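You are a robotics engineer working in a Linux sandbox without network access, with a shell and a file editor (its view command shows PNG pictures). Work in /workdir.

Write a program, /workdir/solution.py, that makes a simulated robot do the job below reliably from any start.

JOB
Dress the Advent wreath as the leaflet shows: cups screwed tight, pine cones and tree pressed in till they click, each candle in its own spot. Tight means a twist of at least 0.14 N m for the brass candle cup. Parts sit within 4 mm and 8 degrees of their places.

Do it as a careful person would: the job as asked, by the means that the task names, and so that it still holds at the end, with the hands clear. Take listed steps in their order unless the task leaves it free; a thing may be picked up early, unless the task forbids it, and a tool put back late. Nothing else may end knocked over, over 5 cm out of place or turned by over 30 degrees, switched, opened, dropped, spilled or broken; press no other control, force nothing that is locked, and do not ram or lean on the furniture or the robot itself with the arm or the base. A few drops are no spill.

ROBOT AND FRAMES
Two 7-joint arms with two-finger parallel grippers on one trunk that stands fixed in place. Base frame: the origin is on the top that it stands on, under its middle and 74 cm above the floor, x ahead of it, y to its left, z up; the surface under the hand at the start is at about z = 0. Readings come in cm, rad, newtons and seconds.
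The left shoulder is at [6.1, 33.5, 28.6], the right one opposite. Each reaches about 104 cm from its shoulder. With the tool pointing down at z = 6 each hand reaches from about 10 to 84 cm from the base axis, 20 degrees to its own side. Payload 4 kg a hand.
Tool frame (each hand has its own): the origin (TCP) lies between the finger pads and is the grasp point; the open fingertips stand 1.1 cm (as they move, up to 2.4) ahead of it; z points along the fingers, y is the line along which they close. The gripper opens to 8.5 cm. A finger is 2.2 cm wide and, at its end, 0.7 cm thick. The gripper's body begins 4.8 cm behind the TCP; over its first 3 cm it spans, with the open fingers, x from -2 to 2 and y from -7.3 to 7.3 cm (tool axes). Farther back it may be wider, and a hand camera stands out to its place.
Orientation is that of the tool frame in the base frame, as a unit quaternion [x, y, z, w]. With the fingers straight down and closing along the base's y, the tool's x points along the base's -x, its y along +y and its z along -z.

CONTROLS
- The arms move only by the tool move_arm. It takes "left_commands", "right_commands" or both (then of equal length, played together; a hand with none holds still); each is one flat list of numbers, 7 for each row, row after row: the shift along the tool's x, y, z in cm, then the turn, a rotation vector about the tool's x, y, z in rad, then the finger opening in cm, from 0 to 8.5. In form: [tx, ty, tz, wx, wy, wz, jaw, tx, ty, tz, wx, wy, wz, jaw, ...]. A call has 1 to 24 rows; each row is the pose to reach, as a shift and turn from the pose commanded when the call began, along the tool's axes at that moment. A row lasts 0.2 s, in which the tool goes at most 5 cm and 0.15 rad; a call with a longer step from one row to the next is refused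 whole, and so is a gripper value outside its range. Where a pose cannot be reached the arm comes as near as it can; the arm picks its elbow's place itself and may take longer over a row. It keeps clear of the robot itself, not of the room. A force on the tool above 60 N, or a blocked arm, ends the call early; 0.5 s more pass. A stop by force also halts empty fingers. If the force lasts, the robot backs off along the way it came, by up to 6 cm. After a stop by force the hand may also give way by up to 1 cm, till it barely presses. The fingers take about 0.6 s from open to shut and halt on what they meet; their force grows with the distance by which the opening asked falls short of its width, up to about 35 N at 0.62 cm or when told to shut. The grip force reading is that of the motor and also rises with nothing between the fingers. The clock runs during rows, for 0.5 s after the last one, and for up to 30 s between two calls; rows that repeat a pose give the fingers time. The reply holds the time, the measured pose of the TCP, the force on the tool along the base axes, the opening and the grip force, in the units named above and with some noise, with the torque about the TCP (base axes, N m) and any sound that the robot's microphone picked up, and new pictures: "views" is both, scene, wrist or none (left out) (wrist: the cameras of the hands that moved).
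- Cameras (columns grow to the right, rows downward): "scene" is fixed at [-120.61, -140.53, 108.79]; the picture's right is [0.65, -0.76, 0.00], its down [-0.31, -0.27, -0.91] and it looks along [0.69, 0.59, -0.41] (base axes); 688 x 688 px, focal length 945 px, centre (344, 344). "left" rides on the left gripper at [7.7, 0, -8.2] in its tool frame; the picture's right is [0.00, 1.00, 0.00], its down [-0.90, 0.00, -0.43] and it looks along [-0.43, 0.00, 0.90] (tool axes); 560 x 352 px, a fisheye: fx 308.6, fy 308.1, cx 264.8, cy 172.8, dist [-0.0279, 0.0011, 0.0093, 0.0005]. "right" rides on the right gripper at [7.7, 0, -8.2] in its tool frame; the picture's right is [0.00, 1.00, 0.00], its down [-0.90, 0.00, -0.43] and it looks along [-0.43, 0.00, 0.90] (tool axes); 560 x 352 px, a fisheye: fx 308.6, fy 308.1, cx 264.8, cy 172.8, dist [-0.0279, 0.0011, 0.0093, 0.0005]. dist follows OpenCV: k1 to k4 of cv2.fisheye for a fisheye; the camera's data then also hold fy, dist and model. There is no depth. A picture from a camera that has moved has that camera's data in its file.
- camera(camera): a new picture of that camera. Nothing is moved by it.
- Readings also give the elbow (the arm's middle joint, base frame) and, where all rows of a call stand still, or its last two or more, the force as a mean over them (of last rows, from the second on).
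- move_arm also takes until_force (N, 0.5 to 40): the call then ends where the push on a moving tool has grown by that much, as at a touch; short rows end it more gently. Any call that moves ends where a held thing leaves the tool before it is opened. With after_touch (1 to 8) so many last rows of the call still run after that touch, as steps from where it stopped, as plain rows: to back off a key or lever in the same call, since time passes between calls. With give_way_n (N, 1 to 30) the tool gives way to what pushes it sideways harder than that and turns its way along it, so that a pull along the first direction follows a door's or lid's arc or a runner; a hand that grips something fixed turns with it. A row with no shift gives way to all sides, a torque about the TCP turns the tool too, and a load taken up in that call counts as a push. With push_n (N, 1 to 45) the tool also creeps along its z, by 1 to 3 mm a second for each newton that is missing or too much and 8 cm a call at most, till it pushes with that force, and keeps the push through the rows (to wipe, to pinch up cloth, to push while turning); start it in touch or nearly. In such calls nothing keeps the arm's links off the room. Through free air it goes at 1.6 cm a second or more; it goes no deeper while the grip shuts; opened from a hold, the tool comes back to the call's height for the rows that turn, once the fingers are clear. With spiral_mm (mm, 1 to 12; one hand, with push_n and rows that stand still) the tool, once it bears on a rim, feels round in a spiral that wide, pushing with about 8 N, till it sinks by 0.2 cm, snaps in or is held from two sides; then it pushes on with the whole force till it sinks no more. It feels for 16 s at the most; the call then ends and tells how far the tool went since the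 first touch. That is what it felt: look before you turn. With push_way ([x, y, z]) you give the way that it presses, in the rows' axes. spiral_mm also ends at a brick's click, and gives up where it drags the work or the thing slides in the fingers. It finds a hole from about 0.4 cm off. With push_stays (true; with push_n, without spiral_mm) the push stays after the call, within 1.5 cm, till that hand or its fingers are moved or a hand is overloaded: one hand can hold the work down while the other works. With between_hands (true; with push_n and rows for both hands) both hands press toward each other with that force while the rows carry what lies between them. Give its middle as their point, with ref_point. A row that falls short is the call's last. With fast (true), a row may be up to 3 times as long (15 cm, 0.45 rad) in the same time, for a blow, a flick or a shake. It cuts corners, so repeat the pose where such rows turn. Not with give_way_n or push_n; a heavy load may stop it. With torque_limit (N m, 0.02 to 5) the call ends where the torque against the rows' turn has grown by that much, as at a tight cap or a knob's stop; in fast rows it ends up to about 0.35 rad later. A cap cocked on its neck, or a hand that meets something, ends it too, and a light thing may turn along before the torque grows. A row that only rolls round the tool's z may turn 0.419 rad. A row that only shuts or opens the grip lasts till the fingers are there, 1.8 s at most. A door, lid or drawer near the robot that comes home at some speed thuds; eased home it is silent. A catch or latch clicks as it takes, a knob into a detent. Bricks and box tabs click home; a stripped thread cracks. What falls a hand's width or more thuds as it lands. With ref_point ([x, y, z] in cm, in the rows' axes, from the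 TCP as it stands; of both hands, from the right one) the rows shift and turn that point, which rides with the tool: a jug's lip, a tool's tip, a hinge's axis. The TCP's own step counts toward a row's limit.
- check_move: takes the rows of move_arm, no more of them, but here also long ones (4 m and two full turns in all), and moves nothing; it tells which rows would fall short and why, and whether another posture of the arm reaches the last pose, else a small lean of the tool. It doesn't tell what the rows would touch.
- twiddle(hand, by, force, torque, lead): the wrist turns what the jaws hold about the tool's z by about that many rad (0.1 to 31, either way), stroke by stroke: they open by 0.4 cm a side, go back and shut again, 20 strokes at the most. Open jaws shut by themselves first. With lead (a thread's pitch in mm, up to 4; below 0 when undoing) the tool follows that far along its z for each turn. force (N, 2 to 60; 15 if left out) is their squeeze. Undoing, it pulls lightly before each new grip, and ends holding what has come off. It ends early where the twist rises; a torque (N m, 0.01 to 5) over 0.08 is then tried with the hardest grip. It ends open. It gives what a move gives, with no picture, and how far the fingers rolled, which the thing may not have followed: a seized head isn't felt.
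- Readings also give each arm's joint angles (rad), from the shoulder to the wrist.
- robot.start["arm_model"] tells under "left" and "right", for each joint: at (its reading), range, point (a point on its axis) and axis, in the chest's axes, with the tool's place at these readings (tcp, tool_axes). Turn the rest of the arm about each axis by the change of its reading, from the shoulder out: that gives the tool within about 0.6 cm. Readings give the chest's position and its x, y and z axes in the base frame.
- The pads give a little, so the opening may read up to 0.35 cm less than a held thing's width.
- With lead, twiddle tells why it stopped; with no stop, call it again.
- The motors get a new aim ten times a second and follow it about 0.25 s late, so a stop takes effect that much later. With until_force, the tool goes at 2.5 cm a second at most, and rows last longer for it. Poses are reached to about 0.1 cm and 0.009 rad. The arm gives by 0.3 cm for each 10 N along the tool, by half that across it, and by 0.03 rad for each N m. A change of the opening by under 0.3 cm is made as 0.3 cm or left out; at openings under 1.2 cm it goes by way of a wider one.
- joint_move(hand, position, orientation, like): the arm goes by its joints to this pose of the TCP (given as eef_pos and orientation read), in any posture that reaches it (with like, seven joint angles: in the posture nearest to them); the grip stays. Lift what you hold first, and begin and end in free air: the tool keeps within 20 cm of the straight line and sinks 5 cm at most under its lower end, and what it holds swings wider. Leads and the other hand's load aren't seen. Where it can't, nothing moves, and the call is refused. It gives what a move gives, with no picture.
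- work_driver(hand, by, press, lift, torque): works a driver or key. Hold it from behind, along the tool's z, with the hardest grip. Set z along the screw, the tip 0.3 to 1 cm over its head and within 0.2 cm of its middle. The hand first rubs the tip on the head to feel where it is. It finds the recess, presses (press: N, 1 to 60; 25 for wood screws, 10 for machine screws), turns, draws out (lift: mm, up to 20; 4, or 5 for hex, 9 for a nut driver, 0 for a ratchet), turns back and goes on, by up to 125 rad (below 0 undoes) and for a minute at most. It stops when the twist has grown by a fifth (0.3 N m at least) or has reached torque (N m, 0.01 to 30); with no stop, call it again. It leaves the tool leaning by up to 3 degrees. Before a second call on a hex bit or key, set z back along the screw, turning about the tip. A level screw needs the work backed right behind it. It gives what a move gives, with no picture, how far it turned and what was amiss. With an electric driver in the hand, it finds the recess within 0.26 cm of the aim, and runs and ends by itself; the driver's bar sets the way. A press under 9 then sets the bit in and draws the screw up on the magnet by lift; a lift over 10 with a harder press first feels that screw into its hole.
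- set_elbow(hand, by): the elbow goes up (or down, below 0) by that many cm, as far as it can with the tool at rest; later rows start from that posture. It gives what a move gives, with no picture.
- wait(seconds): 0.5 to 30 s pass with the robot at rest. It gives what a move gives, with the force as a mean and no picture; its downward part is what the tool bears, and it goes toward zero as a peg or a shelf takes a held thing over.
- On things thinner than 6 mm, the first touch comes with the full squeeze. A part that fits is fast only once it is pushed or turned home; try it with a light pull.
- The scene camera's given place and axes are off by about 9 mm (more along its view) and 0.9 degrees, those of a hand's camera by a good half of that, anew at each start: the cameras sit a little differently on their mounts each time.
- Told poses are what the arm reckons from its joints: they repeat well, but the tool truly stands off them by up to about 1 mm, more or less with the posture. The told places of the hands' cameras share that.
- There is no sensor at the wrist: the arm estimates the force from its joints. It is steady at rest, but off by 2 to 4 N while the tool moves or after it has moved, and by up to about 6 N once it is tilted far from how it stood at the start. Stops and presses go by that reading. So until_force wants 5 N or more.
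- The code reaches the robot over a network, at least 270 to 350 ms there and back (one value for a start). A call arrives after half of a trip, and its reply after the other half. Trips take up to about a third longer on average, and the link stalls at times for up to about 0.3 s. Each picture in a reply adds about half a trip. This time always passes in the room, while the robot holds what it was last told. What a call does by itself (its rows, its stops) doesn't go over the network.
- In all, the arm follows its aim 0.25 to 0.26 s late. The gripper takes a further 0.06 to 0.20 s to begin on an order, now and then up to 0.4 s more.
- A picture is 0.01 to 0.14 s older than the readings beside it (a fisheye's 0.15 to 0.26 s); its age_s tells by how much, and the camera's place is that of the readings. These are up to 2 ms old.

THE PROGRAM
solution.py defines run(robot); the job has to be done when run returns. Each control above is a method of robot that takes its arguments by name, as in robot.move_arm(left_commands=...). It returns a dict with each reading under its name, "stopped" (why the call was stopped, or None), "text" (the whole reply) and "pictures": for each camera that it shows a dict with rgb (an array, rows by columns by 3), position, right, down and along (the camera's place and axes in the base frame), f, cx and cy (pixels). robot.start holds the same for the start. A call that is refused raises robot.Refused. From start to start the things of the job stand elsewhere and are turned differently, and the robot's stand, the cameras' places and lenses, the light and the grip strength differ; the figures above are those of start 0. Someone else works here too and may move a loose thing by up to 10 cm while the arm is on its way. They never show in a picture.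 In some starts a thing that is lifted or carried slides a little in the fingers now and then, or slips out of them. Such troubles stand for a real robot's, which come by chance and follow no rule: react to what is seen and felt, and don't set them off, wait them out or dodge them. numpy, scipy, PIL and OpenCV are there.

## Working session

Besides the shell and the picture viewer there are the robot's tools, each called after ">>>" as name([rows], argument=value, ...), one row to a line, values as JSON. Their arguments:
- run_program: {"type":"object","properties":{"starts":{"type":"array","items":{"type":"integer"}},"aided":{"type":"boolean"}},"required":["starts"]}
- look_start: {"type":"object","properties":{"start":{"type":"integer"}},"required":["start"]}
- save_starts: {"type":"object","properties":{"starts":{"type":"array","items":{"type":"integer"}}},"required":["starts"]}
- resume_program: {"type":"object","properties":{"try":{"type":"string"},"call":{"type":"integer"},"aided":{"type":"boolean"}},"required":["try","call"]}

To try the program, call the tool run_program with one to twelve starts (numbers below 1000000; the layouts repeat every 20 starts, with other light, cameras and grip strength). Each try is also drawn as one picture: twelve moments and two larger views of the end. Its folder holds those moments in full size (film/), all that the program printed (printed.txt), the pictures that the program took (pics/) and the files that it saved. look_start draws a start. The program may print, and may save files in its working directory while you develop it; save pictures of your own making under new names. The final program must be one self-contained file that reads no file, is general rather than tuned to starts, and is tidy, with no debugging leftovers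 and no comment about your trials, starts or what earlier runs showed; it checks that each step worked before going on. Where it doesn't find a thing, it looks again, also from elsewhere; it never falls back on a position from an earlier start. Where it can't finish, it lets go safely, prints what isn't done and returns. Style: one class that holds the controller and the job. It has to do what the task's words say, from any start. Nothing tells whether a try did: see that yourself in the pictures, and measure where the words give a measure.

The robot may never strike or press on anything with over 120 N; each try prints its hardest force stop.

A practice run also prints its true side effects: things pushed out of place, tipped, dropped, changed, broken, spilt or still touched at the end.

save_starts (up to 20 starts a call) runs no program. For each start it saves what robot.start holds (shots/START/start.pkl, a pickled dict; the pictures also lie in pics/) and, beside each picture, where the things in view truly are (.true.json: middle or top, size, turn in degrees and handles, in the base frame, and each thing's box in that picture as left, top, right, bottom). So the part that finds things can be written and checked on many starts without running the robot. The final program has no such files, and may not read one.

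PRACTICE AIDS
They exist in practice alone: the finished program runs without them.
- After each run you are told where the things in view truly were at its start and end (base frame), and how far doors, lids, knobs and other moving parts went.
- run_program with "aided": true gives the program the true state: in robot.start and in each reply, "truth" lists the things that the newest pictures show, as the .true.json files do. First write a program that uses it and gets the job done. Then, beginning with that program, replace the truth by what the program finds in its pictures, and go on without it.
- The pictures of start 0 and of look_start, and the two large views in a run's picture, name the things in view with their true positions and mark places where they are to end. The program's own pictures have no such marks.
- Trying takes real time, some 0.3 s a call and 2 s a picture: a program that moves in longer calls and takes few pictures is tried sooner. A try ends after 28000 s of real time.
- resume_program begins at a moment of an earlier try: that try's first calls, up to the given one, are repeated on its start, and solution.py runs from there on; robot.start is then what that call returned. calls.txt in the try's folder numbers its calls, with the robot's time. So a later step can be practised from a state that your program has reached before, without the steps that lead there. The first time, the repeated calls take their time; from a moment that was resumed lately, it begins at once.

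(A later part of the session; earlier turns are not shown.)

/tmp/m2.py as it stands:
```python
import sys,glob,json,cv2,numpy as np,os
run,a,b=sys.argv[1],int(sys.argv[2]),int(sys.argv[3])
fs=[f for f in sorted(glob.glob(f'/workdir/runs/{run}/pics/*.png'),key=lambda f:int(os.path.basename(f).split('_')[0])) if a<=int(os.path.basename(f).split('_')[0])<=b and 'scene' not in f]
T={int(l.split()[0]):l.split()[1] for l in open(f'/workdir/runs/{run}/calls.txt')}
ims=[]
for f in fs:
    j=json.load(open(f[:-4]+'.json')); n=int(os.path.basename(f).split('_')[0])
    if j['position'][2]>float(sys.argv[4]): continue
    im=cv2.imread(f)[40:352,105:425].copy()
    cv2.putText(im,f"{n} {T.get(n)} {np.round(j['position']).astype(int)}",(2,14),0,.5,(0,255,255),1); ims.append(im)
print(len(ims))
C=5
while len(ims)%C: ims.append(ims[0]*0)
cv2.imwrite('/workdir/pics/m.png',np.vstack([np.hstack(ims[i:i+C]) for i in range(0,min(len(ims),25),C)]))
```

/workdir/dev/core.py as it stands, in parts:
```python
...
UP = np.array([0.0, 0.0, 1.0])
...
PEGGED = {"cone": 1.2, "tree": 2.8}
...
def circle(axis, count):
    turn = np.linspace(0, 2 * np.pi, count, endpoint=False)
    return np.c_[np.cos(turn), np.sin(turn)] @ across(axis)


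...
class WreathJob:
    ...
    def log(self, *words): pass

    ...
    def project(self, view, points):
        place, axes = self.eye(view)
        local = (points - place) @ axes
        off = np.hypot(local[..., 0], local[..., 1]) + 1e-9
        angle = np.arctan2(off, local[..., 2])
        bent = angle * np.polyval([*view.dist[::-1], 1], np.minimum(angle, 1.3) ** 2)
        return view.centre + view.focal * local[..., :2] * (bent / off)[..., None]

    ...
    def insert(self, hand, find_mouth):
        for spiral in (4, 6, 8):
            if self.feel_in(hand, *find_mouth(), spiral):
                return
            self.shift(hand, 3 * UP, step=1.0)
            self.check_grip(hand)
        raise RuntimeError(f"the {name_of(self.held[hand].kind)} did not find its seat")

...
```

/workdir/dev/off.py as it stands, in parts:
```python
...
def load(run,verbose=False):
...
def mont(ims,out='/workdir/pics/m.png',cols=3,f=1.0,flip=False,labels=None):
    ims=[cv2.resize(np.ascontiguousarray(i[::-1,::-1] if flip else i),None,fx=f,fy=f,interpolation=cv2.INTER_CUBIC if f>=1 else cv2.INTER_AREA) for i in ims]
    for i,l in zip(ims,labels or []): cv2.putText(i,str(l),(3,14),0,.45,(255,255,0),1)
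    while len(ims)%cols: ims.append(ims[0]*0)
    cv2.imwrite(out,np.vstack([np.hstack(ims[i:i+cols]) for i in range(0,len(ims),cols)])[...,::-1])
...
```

View /workdir/pics/m.png

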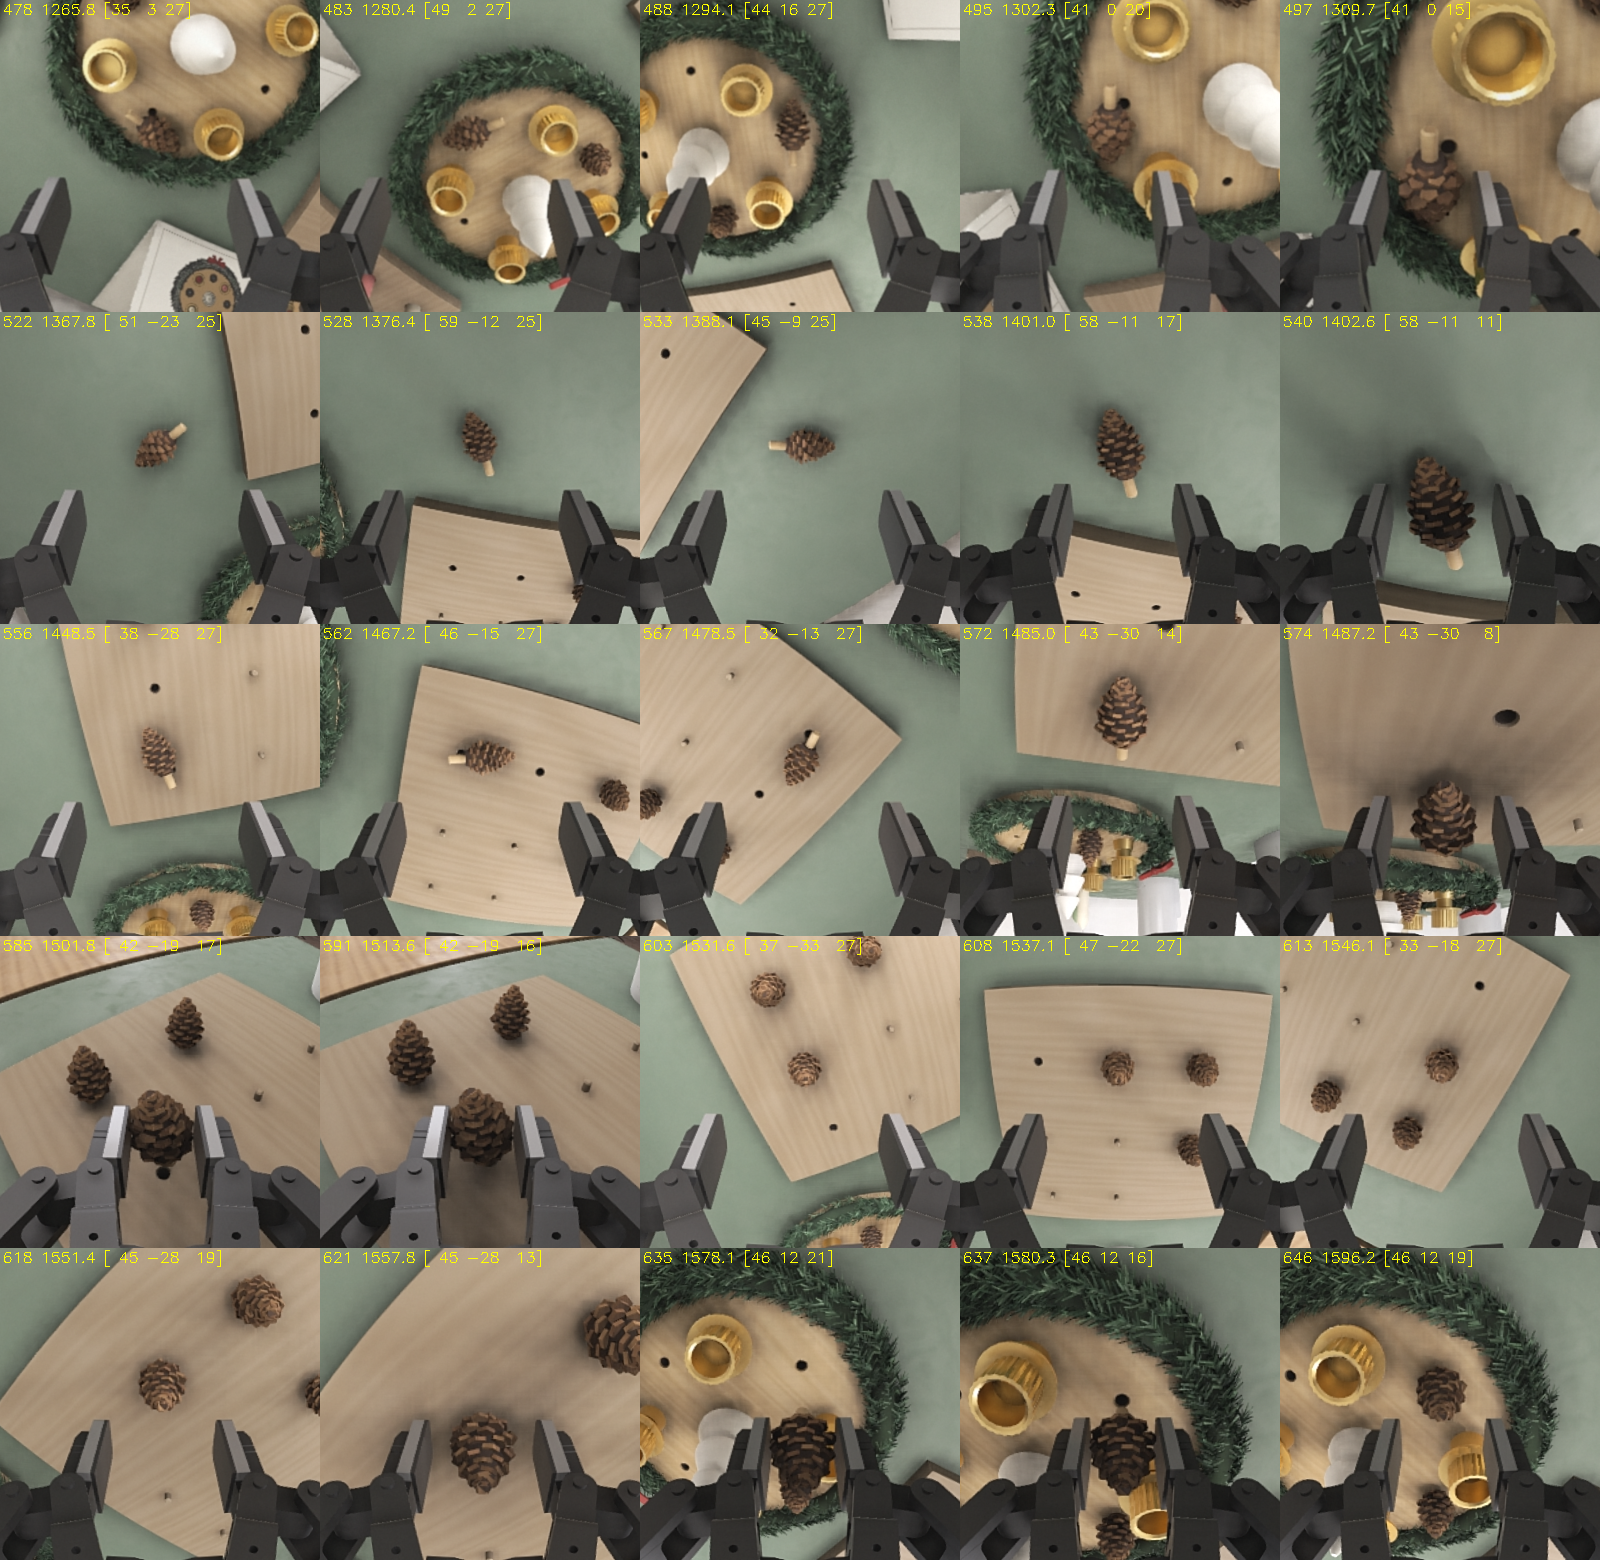

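```bash
cd /workdir && cat dev/stats.py; cat dev/off.py; python3 dev/stats.py 029 030 | cut -c1-220 | tail -40; grep -n -A22 "STEP ('cone', 90)" runs/029_start300/log.txt | cut -c1-200
```

```text
import re,glob,sys,numpy as np,collections
np.set_printoptions(precision=2,suppress=True,linewidth=200)
D=collections.defaultdict(list)
num=lambda s:[float(x) for x in re.findall(r'-?\d+\.?\d*(?:e-?\d+)?',s)]
for f in sorted(sum((glob.glob(f'/workdir/runs/{a}*/log.txt') for a in sys.argv[1:]),[])):
    r=f.split('/')[-2]; touches=0; insurvey=False
    for l in open(f):
        m=re.match(r'\[(\d+) \d+\] +(\S+) (.*)',l)
        if not m: continue
        n,k,rest=m.groups(); at=f'{r[9:]}/{n}'; w=rest.split()
        if k=='find_wreath': insurvey=True; D['find_wreath'].append((num(rest)[-1],at))
        if k=='STEP': touches=0; insurvey=False
        if k=='locate': D['locate'].append((float(w[1]),at+w[0]))
        if k=='held': D['held'].append((float(w[1]),at+w[0]))
        if k=='home':
            t='homeS' if insurvey else 'home'; v=num(rest); D[t].append((v[0],at+w[0])); D[t+' dz'].append((-abs(v[3]),at+w[0])); D[t+' lean'].append((-np.hypot(v[4],v[5]),at+w[0]))
        if k=='examined': D['examined'].append((num(rest)[-1],at+w[0]))
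        if k=='board' or k=='leaflet': D[k].append((num(rest)[3],at))
        if k=='LIFT' and float(w[2]): D['load'].append((-(float(w[3])-max(float(w[4]),-.5)),at+w[0]))
        if k=='travel': D['travel'].append((num(rest)[-1],at))
        if k=='touch': touches+=1; D['touches'].append((-touches,at))
        if k=='twiddle' and 'rose' in rest: D['rolled'].append((float(w[0]),at))
        if k=='wreath' and w[0]=='unseen': D['unseen'].append((0,at))
        if k=='view' and 'feel_in' in rest: D['inhand'].append((-np.hypot(*num(rest.split('err')[1])[:2]),at))
for k,v in D.items():
    v.sort(); print(k,len(v),'med',round(v[len(v)//2][0],2),*[f'{a:.2f}@{b}' for a,b in v[:4]])
import sys,pickle,types,importlib,glob,time
sys.path.insert(0,'/workdir/dev')
import numpy as np,cv2
import core as S
from core import *
from types import SimpleNamespace as NS
np.set_printoptions(precision=2,suppress=True,linewidth=200)
KIND = {'brass candle cup': 'cup', 'pine cone': 'cone', 'white wooden tree': 'tree', **{c + ' advent candle': c for c in S.CANDLES}}
def load(run,verbose=False):
    run=glob.glob(f'/workdir/runs/{run}*')[0] if not run.startswith('/') else run
    L=pickle.load(open(run+'/log.pkl','rb'))
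    st=int(run.split('start')[-1].split('_')[0])
    J=S.WreathJob(NS(start=pickle.load(open(f'/workdir/shots/{st%20}/start.pkl','rb')),Refused=Exception))
    if verbose: J.log=lambda *w: print('   ',*[(round(x,2) if isinstance(x,float) else x) for x in w])
    J.mount=L['mount']; V=[]
    for i,d in enumerate(L['views']):
        v=NS(**d); v.rgb=cv2.imdecode(d['rgb'],1); v.index=i
        if 'shares' not in d: v.rgb=cv2.GaussianBlur(v.rgb,(0,0),.7)
        v.shares=None; V.append(v)
    J.table={h:table_tint([v for v in V[:16] if v.hand==h][:6 if V[1].hand=='left' else 2]) for h in HANDS}
    return J,V
def state(J,v):
    J.wreath=v.wreath; J.parts=[NS(**p) for p in v.parts]
def mont(ims,out='/workdir/pics/m.png',cols=3,f=1.0,flip=False,labels=None):
    ims=[cv2.resize(np.ascontiguousarray(i[::-1,::-1] if flip else i),None,fx=f,fy=f,interpolation=cv2.INTER_CUBIC if f>=1 else cv2.INTER_AREA) for i in ims]
    for i,l in zip(ims,labels or []): cv2.putText(i,str(l),(3,14),0,.45,(255,255,0),1)
    while len(ims)%cols: ims.append(ims[0]*0)
    cv2.imwrite(out,np.vstack([np.hstack(ims[i:i+cols]) for i in range(0,len(ims),cols)])[...,::-1])
RUNS=sorted(glob.glob('/workdir/runs/008_*')+glob.glob('/workdir/runs/009_*')+glob.glob('/workdir/runs/010_*'))
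G=sorted(glob.glob('/workdir/runs/011_*'))
def things(views):
    T={}
    for v in views:
        for t in v.truth or []:
            k=[q for q in T if q[0]==t['name'] and np.linalg.norm(np.subtract(q[1],t['centre']))<1]
            T[k[0] if k else (t['name'],tuple(t['centre']))]=t
    return list(T.values())
def true_wreath(v):
    t=[t for t in v.truth if t['name']=='fir wreath']
    if not t: return None
    t=t[0]; bow=np.radians(t['yaw']-90)
    return np.r_[np.array(t['centre'][:2])-.5*S.heading(bow)[:2],bow]
def crop(J,v,parts,size=280,zoom=2.6):
    im=cv2.resize(v.rgb,None,fx=4,fy=4,interpolation=cv2.INTER_CUBIC); px=np.vstack([J.contour(v,p)[0] for p in parts])
    for q in px: cv2.circle(im,tuple(np.round(4*q+1.5).astype(int)),2,(0,255,255),-1)
    c=np.clip((px.min(0)+px.max(0))/2,0,(559,351)); s=min(int(np.ptp(px,axis=0).max()*zoom),900)
    return cv2.resize(cv2.getRectSubPix(im,(2*s,2*s),tuple(4*c)),(size,size),interpolation=cv2.INTER_AREA)
def lean(p): return np.degrees(np.arccos(np.clip(p.axis[2],-1,1)))
def at_call(run,n):
    """job in the state of the last view taken up to call n"""
    J,V=load(run); v=[v for v in V if v.call<=n][-1]
    H=[w for w in V if w.tag.startswith('survey') and w.call<=n][-12:]
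    for h in HANDS: J.table[h]=table_tint([w for w in H if w.hand==h])
    J.wreath=v.wreath; J.find_surroundings(H); state(J,v)
    return J,V,v
travel 1359 med 1.8 1.77@303/627 1.79@304/313 1.80@300/109 1.80@300/126
find_wreath 41 med 0.74 0.66@300/42 0.68@413/43 0.71@424/636 0.71@437/42
leaflet 41 med 0.82 0.76@305/91 0.80@303/92 0.80@302/92 0.80@303/473
board 82 med 0.85 0.81@419/93 0.82@437/93 0.82@303/92 0.82@317/231
locate 732 med 0.49 0.15@424/307tree 0.27@304/308tree 0.27@319/202cup 0.27@415/204cup
held 627 med 0.45 0.17@437/297tree 0.21@317/357tree 0.32@304/381cone 0.32@408/399cone
inhand 315 med -0.07 -0.31@431/513 -0.31@407/380 -0.30@407/210 -0.30@407/185
touches 315 med -1 -2.00@303/591 -2.00@317/401 -2.00@437/340 -1.00@300/120
rolled 96 med 18.57 18.38@305/170 18.38@305/208 18.38@312/225 18.39@312/263
load 210 med 0.1 -2.70@424/582cream -2.30@316/345cone -2.20@304/442cone -2.20@312/335cone
home 96 med 0.6 0.18@300/545cream 0.20@408/539cream 0.25@418/523cream 0.26@406/535cream
home dz 96 med -0.06 -0.31@424/595cream -0.29@406/535cream -0.29@431/570cream -0.27@408/539cream
home lean 96 med -0.0 -0.06@424/595cream -0.05@408/539cream -0.04@301/529cream -0.04@406/535cream
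examined 54 med 0.47 0.25@319/475red 0.25@319/497red 0.25@319/673red 0.26@319/519red
homeS 48 med 0.63 0.36@424/636cream 0.37@419/603cream 0.44@413/567cream 0.45@431/611cream
homeS dz 48 med -0.06 -0.17@408/580pink -0.16@407/552cream -0.15@407/552pink -0.15@407/552red
homeS lean 48 med -0.01 -0.14@413/567red -0.13@424/636red -0.11@413/567pink -0.10@413/567green
245:[285 869] STEP ('cone', 90)
246-[285 869] ways pick 1.8
247-[285 869] plan cone [ 36.99 -17.36   0.4 ] [0. 0. 1.] {'cost': 0.0, 'hand': 'right', 'height': 3.1, 'width': 2.86, 'risk': 0.0, 'offset': [-0.0, 0.0, 4.54, 1.57, 0.0], 'spare': 1.8, 'merit': 1.83,
248-[285 869] travel left [25.  46.  33.   0.6  0. ] height 33.0 score 1.8
249-[286 872] swing left [37.64 23.24 33.6 ]
250-[287 874] swing left [33.73 37.2  33.6 ]
251-[288 877] swing left [25. 46. 33.]
252-[290 880] travel right [ 36.99 -17.36  10.94   1.57   0.  ] height 33.0 score 1.8
253-[291 882] swing right [ 32.1  -39.5   33.37]
254-[292 884] swing right [ 36.62 -29.57  33.37]
255-[293 886] swing right [ 36.99 -17.36  33.  ]
256-[295 892] F 0.5 [0.2, 0.1, -0.3] [-0.12, -0.05, 0.27]
257-[296 892] locate cone 0.47 [-0.01 -0.01]
258-[297 896] F 0.25 [1.5, 1.1, -0.6] [-0.17, 0.05, 0.14]
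259-[298 896] locate cone 0.47 [-0.   -0.01]
260-[302 901] gripped 3.12 at [ 36.98 -17.39   4.94   1.57   0.  ]
261-[307 907] LIFT cone right 1.4 0.3 0.3
262-[307 907] travel right [33.74 -0.18 12.97  0.52 -0.  ] height 12.97 score 1.8
263-[308 909] swing right [33.74 -0.18 12.97]
264-[311 915]    view 53 sight_seat:1286 true-in-hand err [-0.    0.03 -0.05] tilt 3 vs 0 gap 3.12 
265-[311 915] held cone 0.48 [-0.02 -0.07  0.01] [ 0.    0.03 -1.  ]
266-[311 915] wreath 3 score 0.63 twist [-0.07 -0.02 -0.  ] holes [-0.   -0.02 -0.  ] [33.83  6.96  3.11]
267-[313 918]    view 54 feel_in:1304 true-in-hand err [ 0.08  0.01 -0.07] tilt 3 vs 0 gap 3.12 
```

```bash
cd /workdir && ls runs/032_start1174/pics/*.png | xargs -n1 basename | sort -n | tr '\n' ' ' | sed 's/.png//g;s/_left/L/g;s/_right/R/g'
```

```text
000L 000R 000_scene 013L 016L 018L 022L 025L 029L 039R 042R 044R 048R 051R 055R 063R 068R 073R 078R 083R 099L 103L 108L 112L 117L 131R 134R 149L 153L 155L 158L 160L 164L 174R 177R 179R 183R 185R 188R 194R 196R 204R 206R 214R 231L 233L 244L 246L 253L 268R 270R 282R 284R 295R 298R 307R 323L 325L 335L 337L 346L 353L 356L 368L 370L 379L 392R 394R 406R 408R 417R 423R 425R 436R 438R 446R 451R 453R 468R 470R 480R 482R 489R 491R 515L 517L 519L 522L 524L 527L 536R 538R 540R 543R 545R 548R 555R 560R 565R 570R 572R 584R 599R 604R 609R 614R 616R 630R 632R 639R 645R 647R 662R 664R 673R 685L 690L 695L 699L 701L 712L 714L 723L 729L 731L 742L 744L 751L 758L 761L 774L 776L 785L 790L 792L 806L 808L 818L 824L 826L 828L 831L 833L 836L 844R 846R 848R 851R 853R 856R 
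```

```bash
cd /workdir && python3 /tmp/m2.py 032_start1174 390 680 33; cat > /tmp/k1.py <<'E'
import re,glob,sys,numpy as np
num=lambda s:[float(x) for x in re.findall(r'-?\d+\.?\d*(?:e-?\d+)?',s)]
for f in sorted(sum((glob.glob(f'/workdir/runs/{a}*/log.txt') for a in sys.argv[2:]),[])):
    r=f.split('/')[-2]; on=False; s=''
    for l in open(f):
        m=re.match(r'\[(\d+) (\d+)\] +(\S+) (.*)',l)
        if not m: continue
        n,t,k,rest=m.groups()
        if k=='STEP':
            if on: print(s)
            on=sys.argv[1] in rest; s=f'{r[9:]}/{n} {num(rest)}'
        if not on: continue
        if k=='gripped': s+=f' gap {rest.split()[0]}'
        if k=='view' and 'feel_in' in rest: s+=' v'+rest.split()[0]+' err'+str(num(rest.split('err')[1])[:3])+' tilt'+str(num(rest.split('tilt')[1])[:2]); fl=1
        if k=='touch': v=num(rest); s+=f' touch {v[2]:.2f}'; t0=int(t)
        if k=='press' and 'spiral' in rest: s+=f' SPIRAL {int(t)-t0}s'
E
python3 /tmp/k1.py cone 029 030
```

```text
37
300/285 [90.0] gap 3.12 v54 err[0.08, 0.01, -0.07] tilt[3.0, 0.0] touch 2.16 SPIRAL 3s
300/321 [180.0] gap 3.12 v59 err[0.1, 0.0, -0.02] tilt[1.0, 0.0] touch 2.17 SPIRAL 7s
300/347 [0.0] gap 3.12 v64 err[0.03, -0.04, -0.06] tilt[0.0, 0.0] touch 2.14 SPIRAL 12s
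300/380 [270.0] gap 3.12 v69 err[0.1, 0.02, 0.01] tilt[1.0, 0.0] touch 2.15 SPIRAL 3s
301/279 [90.0] gap 3.17 v52 err[-0.03, 0.07, 0.03] tilt[0.0, 0.0] touch 1.15
301/312 [180.0] gap 3.17 v57 err[-0.01, 0.05, -0.03] tilt[0.0, 0.0] touch 1.14
301/341 [0.0] gap 3.17 v62 err[0.05, 0.03, -0.07] tilt[2.0, 1.0] touch 1.06
301/374 [270.0] gap 3.08 v67 err[-0.03, 0.01, 0.04] tilt[1.0, 1.0] touch 1.16
302/293 [90.0] gap 3.15 v54 err[-0.1, -0.13, -0.04] tilt[0.0, 0.0] touch 1.02
302/325 [180.0] gap 3.15 v59 err[-0.12, -0.11, 0.05] tilt[0.0, 0.0] touch 1.15
302/357 [0.0] gap 3.15 v64 err[-0.15, -0.09, -0.09] tilt[2.0, 0.0] touch 1.09
302/387 [270.0] gap 3.15 v69 err[0.02, -0.13, -0.09] tilt[3.0, 0.0] touch 1.12
303/300 [90.0] gap 3.21 v60 err[0.05, -0.02, -0.03] tilt[0.0, 0.0] touch 1.10
303/348 [180.0] gap 3.21 v68 err[-0.01, -0.07, -0.0] tilt[1.0, 0.0] touch 1.10
303/394 [0.0] gap 3.21
303/473 [0.0] gap 3.21 gap 3.08 v97 err[0.05, 0.02, -0.08] tilt[2.0, 0.0] touch 1.75 SPIRAL 4s gap 3.21 v104 err[0.01, 0.03, -0.06] tilt[2.0, 0.0] touch 1.11
303/595 [270.0] gap 3.21 v112 err[-0.11, -0.01, 0.01] tilt[2.0, 0.0] touch 1.10
304/327 [90.0] gap 3.12 v62 err[0.15, 0.08, 0.01] tilt[1.0, 0.0] touch 2.27 SPIRAL 6s
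304/363 [180.0] gap 3.08 v67 err[0.1, 0.1, -0.13] tilt[1.0, 0.0] touch 2.24 SPIRAL 5s
304/392 [0.0] gap 3.08 v72 err[0.1, 0.1, -0.06] tilt[1.0, 0.0] touch 2.16 SPIRAL 3s
304/425 [270.0] gap 3.12 v77 err[0.05, 0.13, -0.11] tilt[1.0, 0.0] touch 2.16 SPIRAL 3s
305/245 [90.0] gap 3.16 v52 err[0.06, -0.01, -0.06] tilt[2.0, 0.0] touch 2.22 SPIRAL 3s
305/280 [180.0] gap 3.21 v57 err[0.01, 0.02, -0.01] tilt[1.0, 0.0] touch 2.25 SPIRAL 4s
305/309 [0.0] gap 3.21 v62 err[-0.06, -0.02, -0.02] tilt[1.0, 0.0] touch 0.97
305/337 [270.0] gap 3.21 v67 err[-0.01, -0.02, -0.01] tilt[1.0, 0.0] touch 1.13
311/289 [90.0] gap 3.2 v54 err[0.1, -0.01, -0.02] tilt[0.0, 0.0] touch 1.13
311/322 [180.0] gap 3.2 v59 err[0.06, 0.05, -0.07] tilt[1.0, 0.0] touch 1.13
311/351 [0.0] gap 3.2 v64 err[0.02, -0.01, -0.02] tilt[1.0, 0.0] touch 1.13
311/384 [270.0] gap 3.2 v69 err[0.05, 0.06, -0.07] tilt[1.0, 0.0] touch 1.12
312/299 [90.0] gap 3.17 v61 err[-0.0, 0.04, -0.02] tilt[1.0, 0.0] touch 2.20 SPIRAL 3s
312/350 [180.0] gap 3.17 v69 err[-0.02, 0.04, -0.02] tilt[1.0, 1.0] touch 1.12
312/393 [0.0] gap 3.17 v77 err[0.02, 0.01, -0.06] tilt[1.0, 0.0] touch 2.24 SPIRAL 3s
312/441 [270.0] gap 3.17 v85 err[0.01, -0.02, -0.03] tilt[2.0, 1.0] touch 1.02
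314/286 [90.0] gap 3.17 v52 err[-0.01, -0.06, -0.05] tilt[1.0, 0.0] touch 2.23 SPIRAL 4s
314/324 [180.0] gap 3.17 v57 err[0.01, -0.07, -0.15] tilt[1.0, 0.0] touch 0.88
314/355 [0.0] gap 3.17 v62 err[0.06, 0.02, -0.1] tilt[1.0, 0.0] touch 2.25 SPIRAL 4s
314/387 [270.0] gap 3.17 v67 err[-0.02, -0.02, -0.05] tilt[1.0, 0.0] touch 0.98
316/295 [90.0] gap 3.19 v55 err[0.04, -0.02, -0.07] tilt[0.0, 0.0] touch 2.17 SPIRAL 13s
316/329 [180.0] gap 3.16 v60 err[-0.01, -0.04, -0.03] tilt[1.0, 0.0] touch 1.13
316/358 [0.0] gap 3.19 v65 err[-0.08, 0.01, -0.01] tilt[2.0, 0.0] touch 1.07
316/387 [270.0] gap 3.19 v70 err[-0.03, 0.01, -0.02] tilt[0.0, 0.0] touch 0.98
317/405 [90.0] gap 3.15 v84 err[-0.06, -0.03, -0.02] tilt[1.0, 0.0] touch 0.97
317/455 [180.0] gap 3.15 v92 err[-0.03, -0.06, -0.04] tilt[0.0, 0.0] touch 2.20 SPIRAL 4s
317/497 [0.0] gap 3.15 v100 err[-0.01, 0.01, -0.07] tilt[1.0, 0.0] touch 1.12
317/543 [270.0] gap 3.15 v105 err[0.02, 0.01, -0.03] tilt[0.0, 0.0] touch 2.17 SPIRAL 4s
319/301 [90.0] gap 3.2 v57 err[-0.09, 0.04, -0.03] tilt[1.0, 0.0] touch 2.18 SPIRAL 2s
319/338 [180.0] gap 3.2 v62 err[-0.01, 0.06, -0.1] tilt[2.0, 0.0] touch 1.12
319/367 [0.0] gap 3.2 v67 err[-0.01, 0.02, -0.03] tilt[1.0, 0.0] touch 1.11
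319/397 [270.0] gap 3.2 v72 err[0.02, 0.04, -0.02] tilt[1.0, 0.0] touch 2.20 SPIRAL 3s
406/267 [90.0] gap 3.07 v54 err[0.13, -0.02, -0.07] tilt[0.0, 0.0] touch 1.10
406/305 [180.0] gap 3.07 v59 err[0.13, 0.01, 0.01] tilt[3.0, 0.0] touch 1.12
406/337 [0.0] gap 3.07 v64 err[0.08, 0.02, -0.1] tilt[0.0, 0.0] touch 1.14
406/371 [270.0] gap 3.07 v69 err[0.03, 0.04, 0.01] tilt[0.0, 0.0] touch 2.19 SPIRAL 8s
407/261 [90.0] gap 3.08 v52 err[0.21, 0.1, -0.04] tilt[0.0, 0.0] touch 1.11
407/296 [180.0] gap 3.12 v57 err[0.18, 0.08, -0.12] tilt[1.0, 0.0] touch 2.16 SPIRAL 4s
407/328 [0.0] gap 3.08 v62 err[0.14, 0.1, -0.04] tilt[1.0, 0.0] touch 2.20 SPIRAL 3s
407/358 [270.0] gap 3.12 v67 err[0.29, 0.1, -0.17] tilt[2.0, 0.0] touch 0.77
408/275 [90.0] gap 3.16 v52 err[-0.02, -0.1, -0.11] tilt[5.0, 1.0] touch 2.33 SPIRAL 6s
408/321 [180.0] gap 3.2 v57 err[-0.01, -0.03, -0.0] tilt[1.0, 0.0] touch 0.96
408/347 [0.0] gap 3.2 v62 err[-0.03, -0.01, -0.12] tilt[2.0, 0.0] touch 2.11 SPIRAL 4s
408/379 [270.0] gap 3.2 v67 err[-0.03, -0.07, -0.07] tilt[1.0, 1.0] touch 1.05
409/338 [90.0] gap 3.16 v68 err[-0.03, -0.01, 0.0] tilt[1.0, 0.0] touch 0.99
409/372 [180.0] gap 3.21 v73 err[0.07, -0.02, -0.01] tilt[0.0, 0.0] touch 2.16 SPIRAL 3s
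409/398 [0.0] gap 3.16 v78 err[0.15, -0.03, -0.09] tilt[2.0, 1.0] touch 1.04
409/430 [270.0] gap 3.16 v83 err[0.11, 0.04, -0.12] tilt[3.0, 0.0] touch 2.15 SPIRAL 3s
410/271 [90.0] gap 3.19 v54 err[0.08, 0.04, -0.04] tilt[0.0, 0.0] touch 2.23 SPIRAL 3s
410/309 [180.0] gap 3.19 v59 err[-0.04, -0.05, -0.04] tilt[1.0, 0.0] touch 2.14 SPIRAL 2s
410/338 [0.0] gap 3.19 v64 err[-0.0, -0.02, -0.04] tilt[1.0, 0.0] touch 1.14
410/370 [270.0] gap 3.19 v69 err[0.03, -0.08, -0.01] tilt[2.0, 0.0] touch 1.10
413/270 [90.0] gap 3.15 v54 err[0.11, -0.08, -0.01] tilt[0.0, 0.0] touch 1.10
413/306 [180.0] gap 3.15 v59 err[0.04, -0.1, -0.05] tilt[1.0, 0.0] touch 1.14
413/335 [0.0] gap 3.15 v64 err[0.11, -0.11, -0.04] tilt[0.0, 0.0] touch 2.19 SPIRAL 4s
413/367 [270.0] gap 3.15 v69 err[0.09, -0.13, 0.01] tilt[1.0, 0.0] touch 2.20 SPIRAL 5s
415/288 [90.0] gap 3.15 v54 err[0.01, -0.06, 0.01] tilt[4.0, 0.0] touch 1.52
415/331 [180.0] gap 3.15 v59 err[-0.0, -0.06, -0.11] tilt[0.0, 0.0] touch 1.11
415/357 [0.0] gap 3.15 v64 err[-0.05, 0.03, -0.02] tilt[1.0, 0.0] touch 2.21 SPIRAL 4s
415/387 [270.0] gap 3.15 v69 err[0.09, -0.05, -0.08] tilt[1.0, 0.0] touch 0.96
418/258 [90.0] gap 3.16 v54 err[0.03, 0.0, -0.05] tilt[0.0, 0.0] touch 1.11
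418/297 [180.0] gap 3.16 v59 err[-0.07, -0.05, -0.09] tilt[2.0, 1.0] touch 2.28 SPIRAL 3s
418/326 [0.0] gap 3.16 v64 err[-0.08, 0.01, 0.03] tilt[1.0, 0.0] touch 1.05
418/359 [270.0] gap 3.16 v69 err[-0.03, -0.02, -0.01] tilt[1.0, 0.0] touch 1.12
419/291 [90.0] gap 3.2 v54 err[0.06, 0.01, -0.05] tilt[1.0, 0.0] touch 1.08
419/328 [180.0] gap 3.2 v59 err[0.08, 0.08, -0.03] tilt[1.0, 0.0] touch 0.97
419/354 [0.0] gap 3.2 v64 err[0.07, 0.01, 0.01] tilt[0.0, 0.0] touch 1.09
419/386 [270.0] gap 3.2 v69 err[0.05, -0.02, -0.05] tilt[1.0, 0.0] touch 2.14 SPIRAL 3s
424/329 [90.0] gap 3.1 v62 err[0.0, -0.07, -0.04] tilt[1.0, 0.0] touch 2.16 SPIRAL 4s
424/367 [180.0] gap 3.1 v67 err[0.03, -0.02, -0.04] tilt[0.0, 0.0] touch 1.14
424/399 [0.0] gap 3.1 v72 err[0.03, -0.03, 0.04] tilt[1.0, 0.0] touch 1.11
424/431 [270.0] gap 3.13 v77 err[-0.03, 0.02, 0.03] tilt[0.0, 0.0] touch 1.13
431/285 [90.0] gap 3.21 v54 err[0.04, -0.04, -0.02] tilt[1.0, 0.0] touch 1.01
431/321 [180.0] gap 3.21 v59 err[0.06, -0.01, -0.04] tilt[1.0, 0.0] touch 0.97
431/349 [0.0] gap 3.21 v64 err[0.07, -0.04, -0.06] tilt[1.0, 0.0] touch 1.09
431/380 [270.0] gap 3.21 v69 err[0.02, 0.04, -0.01] tilt[0.0, 0.0] touch 2.17 SPIRAL 3s
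437/344 [90.0] gap 3.17 v67 err[-0.0, 0.02, -0.08] tilt[0.0, 0.0] touch 1.13
437/382 [180.0] gap 3.17 v72 err[0.01, -0.05, -0.06] tilt[1.0, 0.0] touch 1.02
437/411 [0.0] gap 3.17 v77 err[-0.03, 0.0, -0.03] tilt[0.0, 0.0] touch 1.09
437/445 [270.0] gap 3.17 v82 err[0.0, -0.03, -0.0] tilt[0.0, 0.0] touch 1.11
```

View /workdir/pics/m.png

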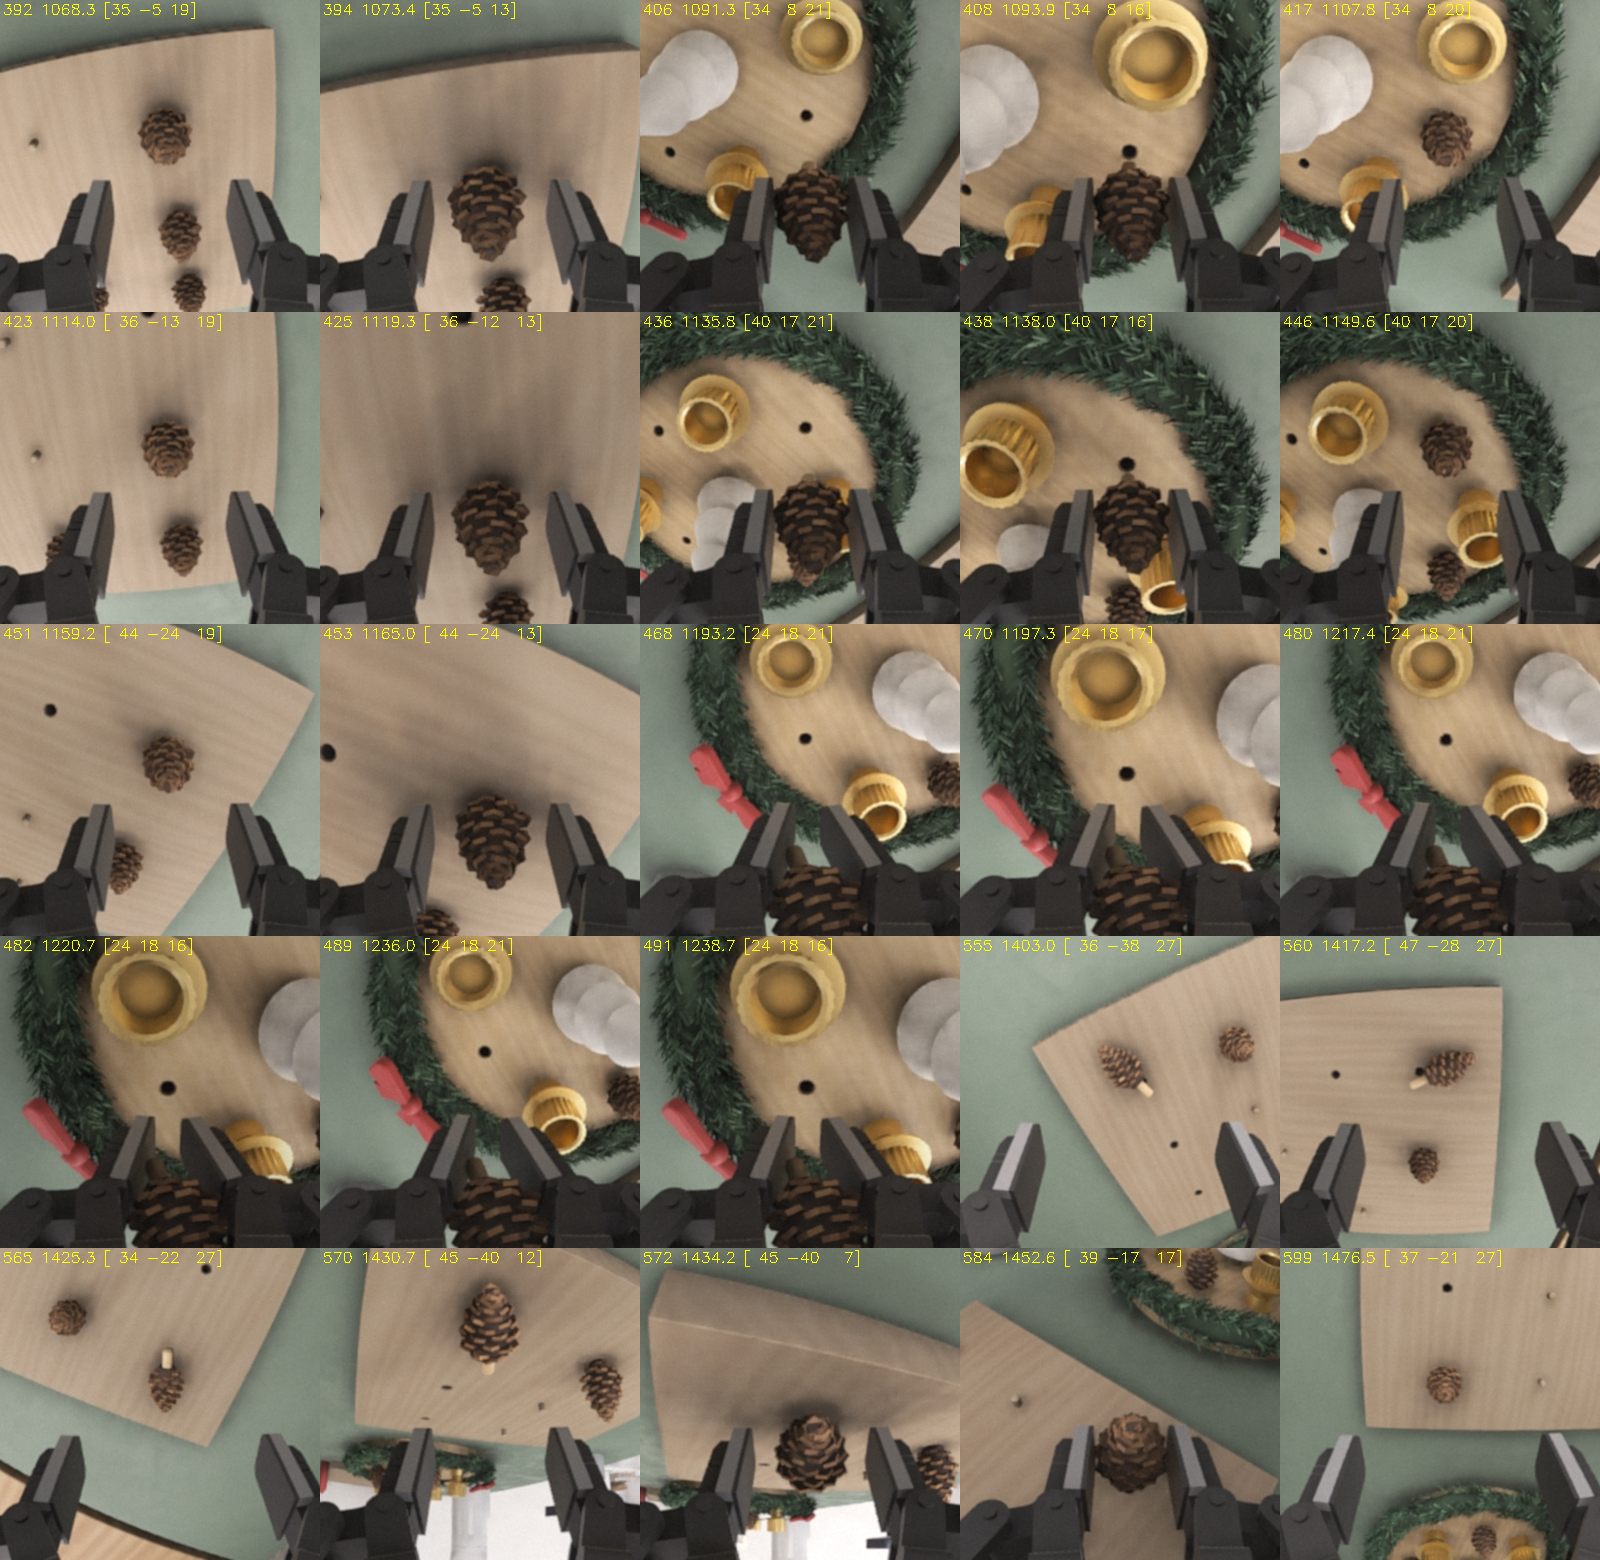

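```bash
cd /workdir && cat > /tmp/k2.py <<'E'
import sys,re; sys.path.insert(0,'/workdir/dev')
from off import *
num=lambda s:[float(x) for x in re.findall(r'-?\d+\.?\d*(?:e-?\d+)?',s)]
D=[]
for run in sorted(glob.glob('/workdir/runs/029*')+glob.glob('/workdir/runs/030*')+glob.glob('/workdir/runs/031*')):
    if not glob.glob(run+'/log.pkl'): continue
    J,V=load(run); cur=None; step=None
    for l in open(run+'/log.txt'):
        m=re.match(r'\[(\d+) (\d+)\] +(\S+) (.*)',l)
        if not m: continue
        n,t,k,rest=m.groups()
        if k=='STEP': step=eval(rest)
        if k=='view' and 'feel_in' in rest:
            v=V[int(rest.split()[0])]; cur=NS(run=run[-3:],v=v,prev=V[v.index-1],before=V[v.index-2],step=step,kind=v.held[v.hand][0],mount=J.mount,table=J.table,spiral=None,err=num(rest.split('err')[1])[:3],tilt=num(rest.split('tilt')[1])[0]); D.append(cur)
        if k=='held' and cur and not hasattr(cur,'held'): cur.held=num(rest)
        if k=='touch' and cur: x=num(rest); cur.touch=np.array(x[:3]); cur.mouth=np.array(x[3:6]); cur.force=x[6:9]; t0=int(t)
        if k=='press' and 'spiral' in rest and cur and cur.spiral is None: cur.spiral=int(t)-t0; cur.end=np.array(num(rest.split('}')[1])[:3]); cur.endforce=num(rest.split('}')[1])[3:6]
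D=[d for d in D if d.kind in PEGGED and hasattr(d,'touch')]
pickle.dump(D,open('/tmp/pegs.pkl','wb')); print(len(D))
E
python3 /tmp/k2.py; cat > /tmp/k3.py <<'E'
import sys,re; sys.path.insert(0,'/workdir/dev')
from off import *
D=pickle.load(open('/tmp/pegs.pkl','rb')); J,_=load('029_start300')
ims=[];L=[]
for d in [d for d in D if d.kind=='cone' and d.mouth[2]>2][::3][:40]:
    J.mount=d.mount; v=d.v; place,axes=v.tool; foot=place+axes@v.held[v.hand][1][0]
    c=J.project(v,foot); im=cv2.resize(cv2.getRectSubPix(v.rgb,(40,48),(float(c[0]),float(c[1]-8))),None,fx=5,fy=5,interpolation=cv2.INTER_CUBIC)
    for P,col in ((foot+.3*circle(UP,16),(0,255,255)),(d.mouth+.36*circle(UP,16),(0,255,0))):
        for q in J.project(v,P): cv2.circle(im,tuple(np.round((q-c+(19.5,31.5))*5+2).astype(int)),1,col,-1)
    ims.append(im); L.append(f'{d.run} {d.spiral} t{d.tilt:.0f}')
mont(ims,cols=8,labels=L)
E
python3 /tmp/k3.py
```

```text
183
```

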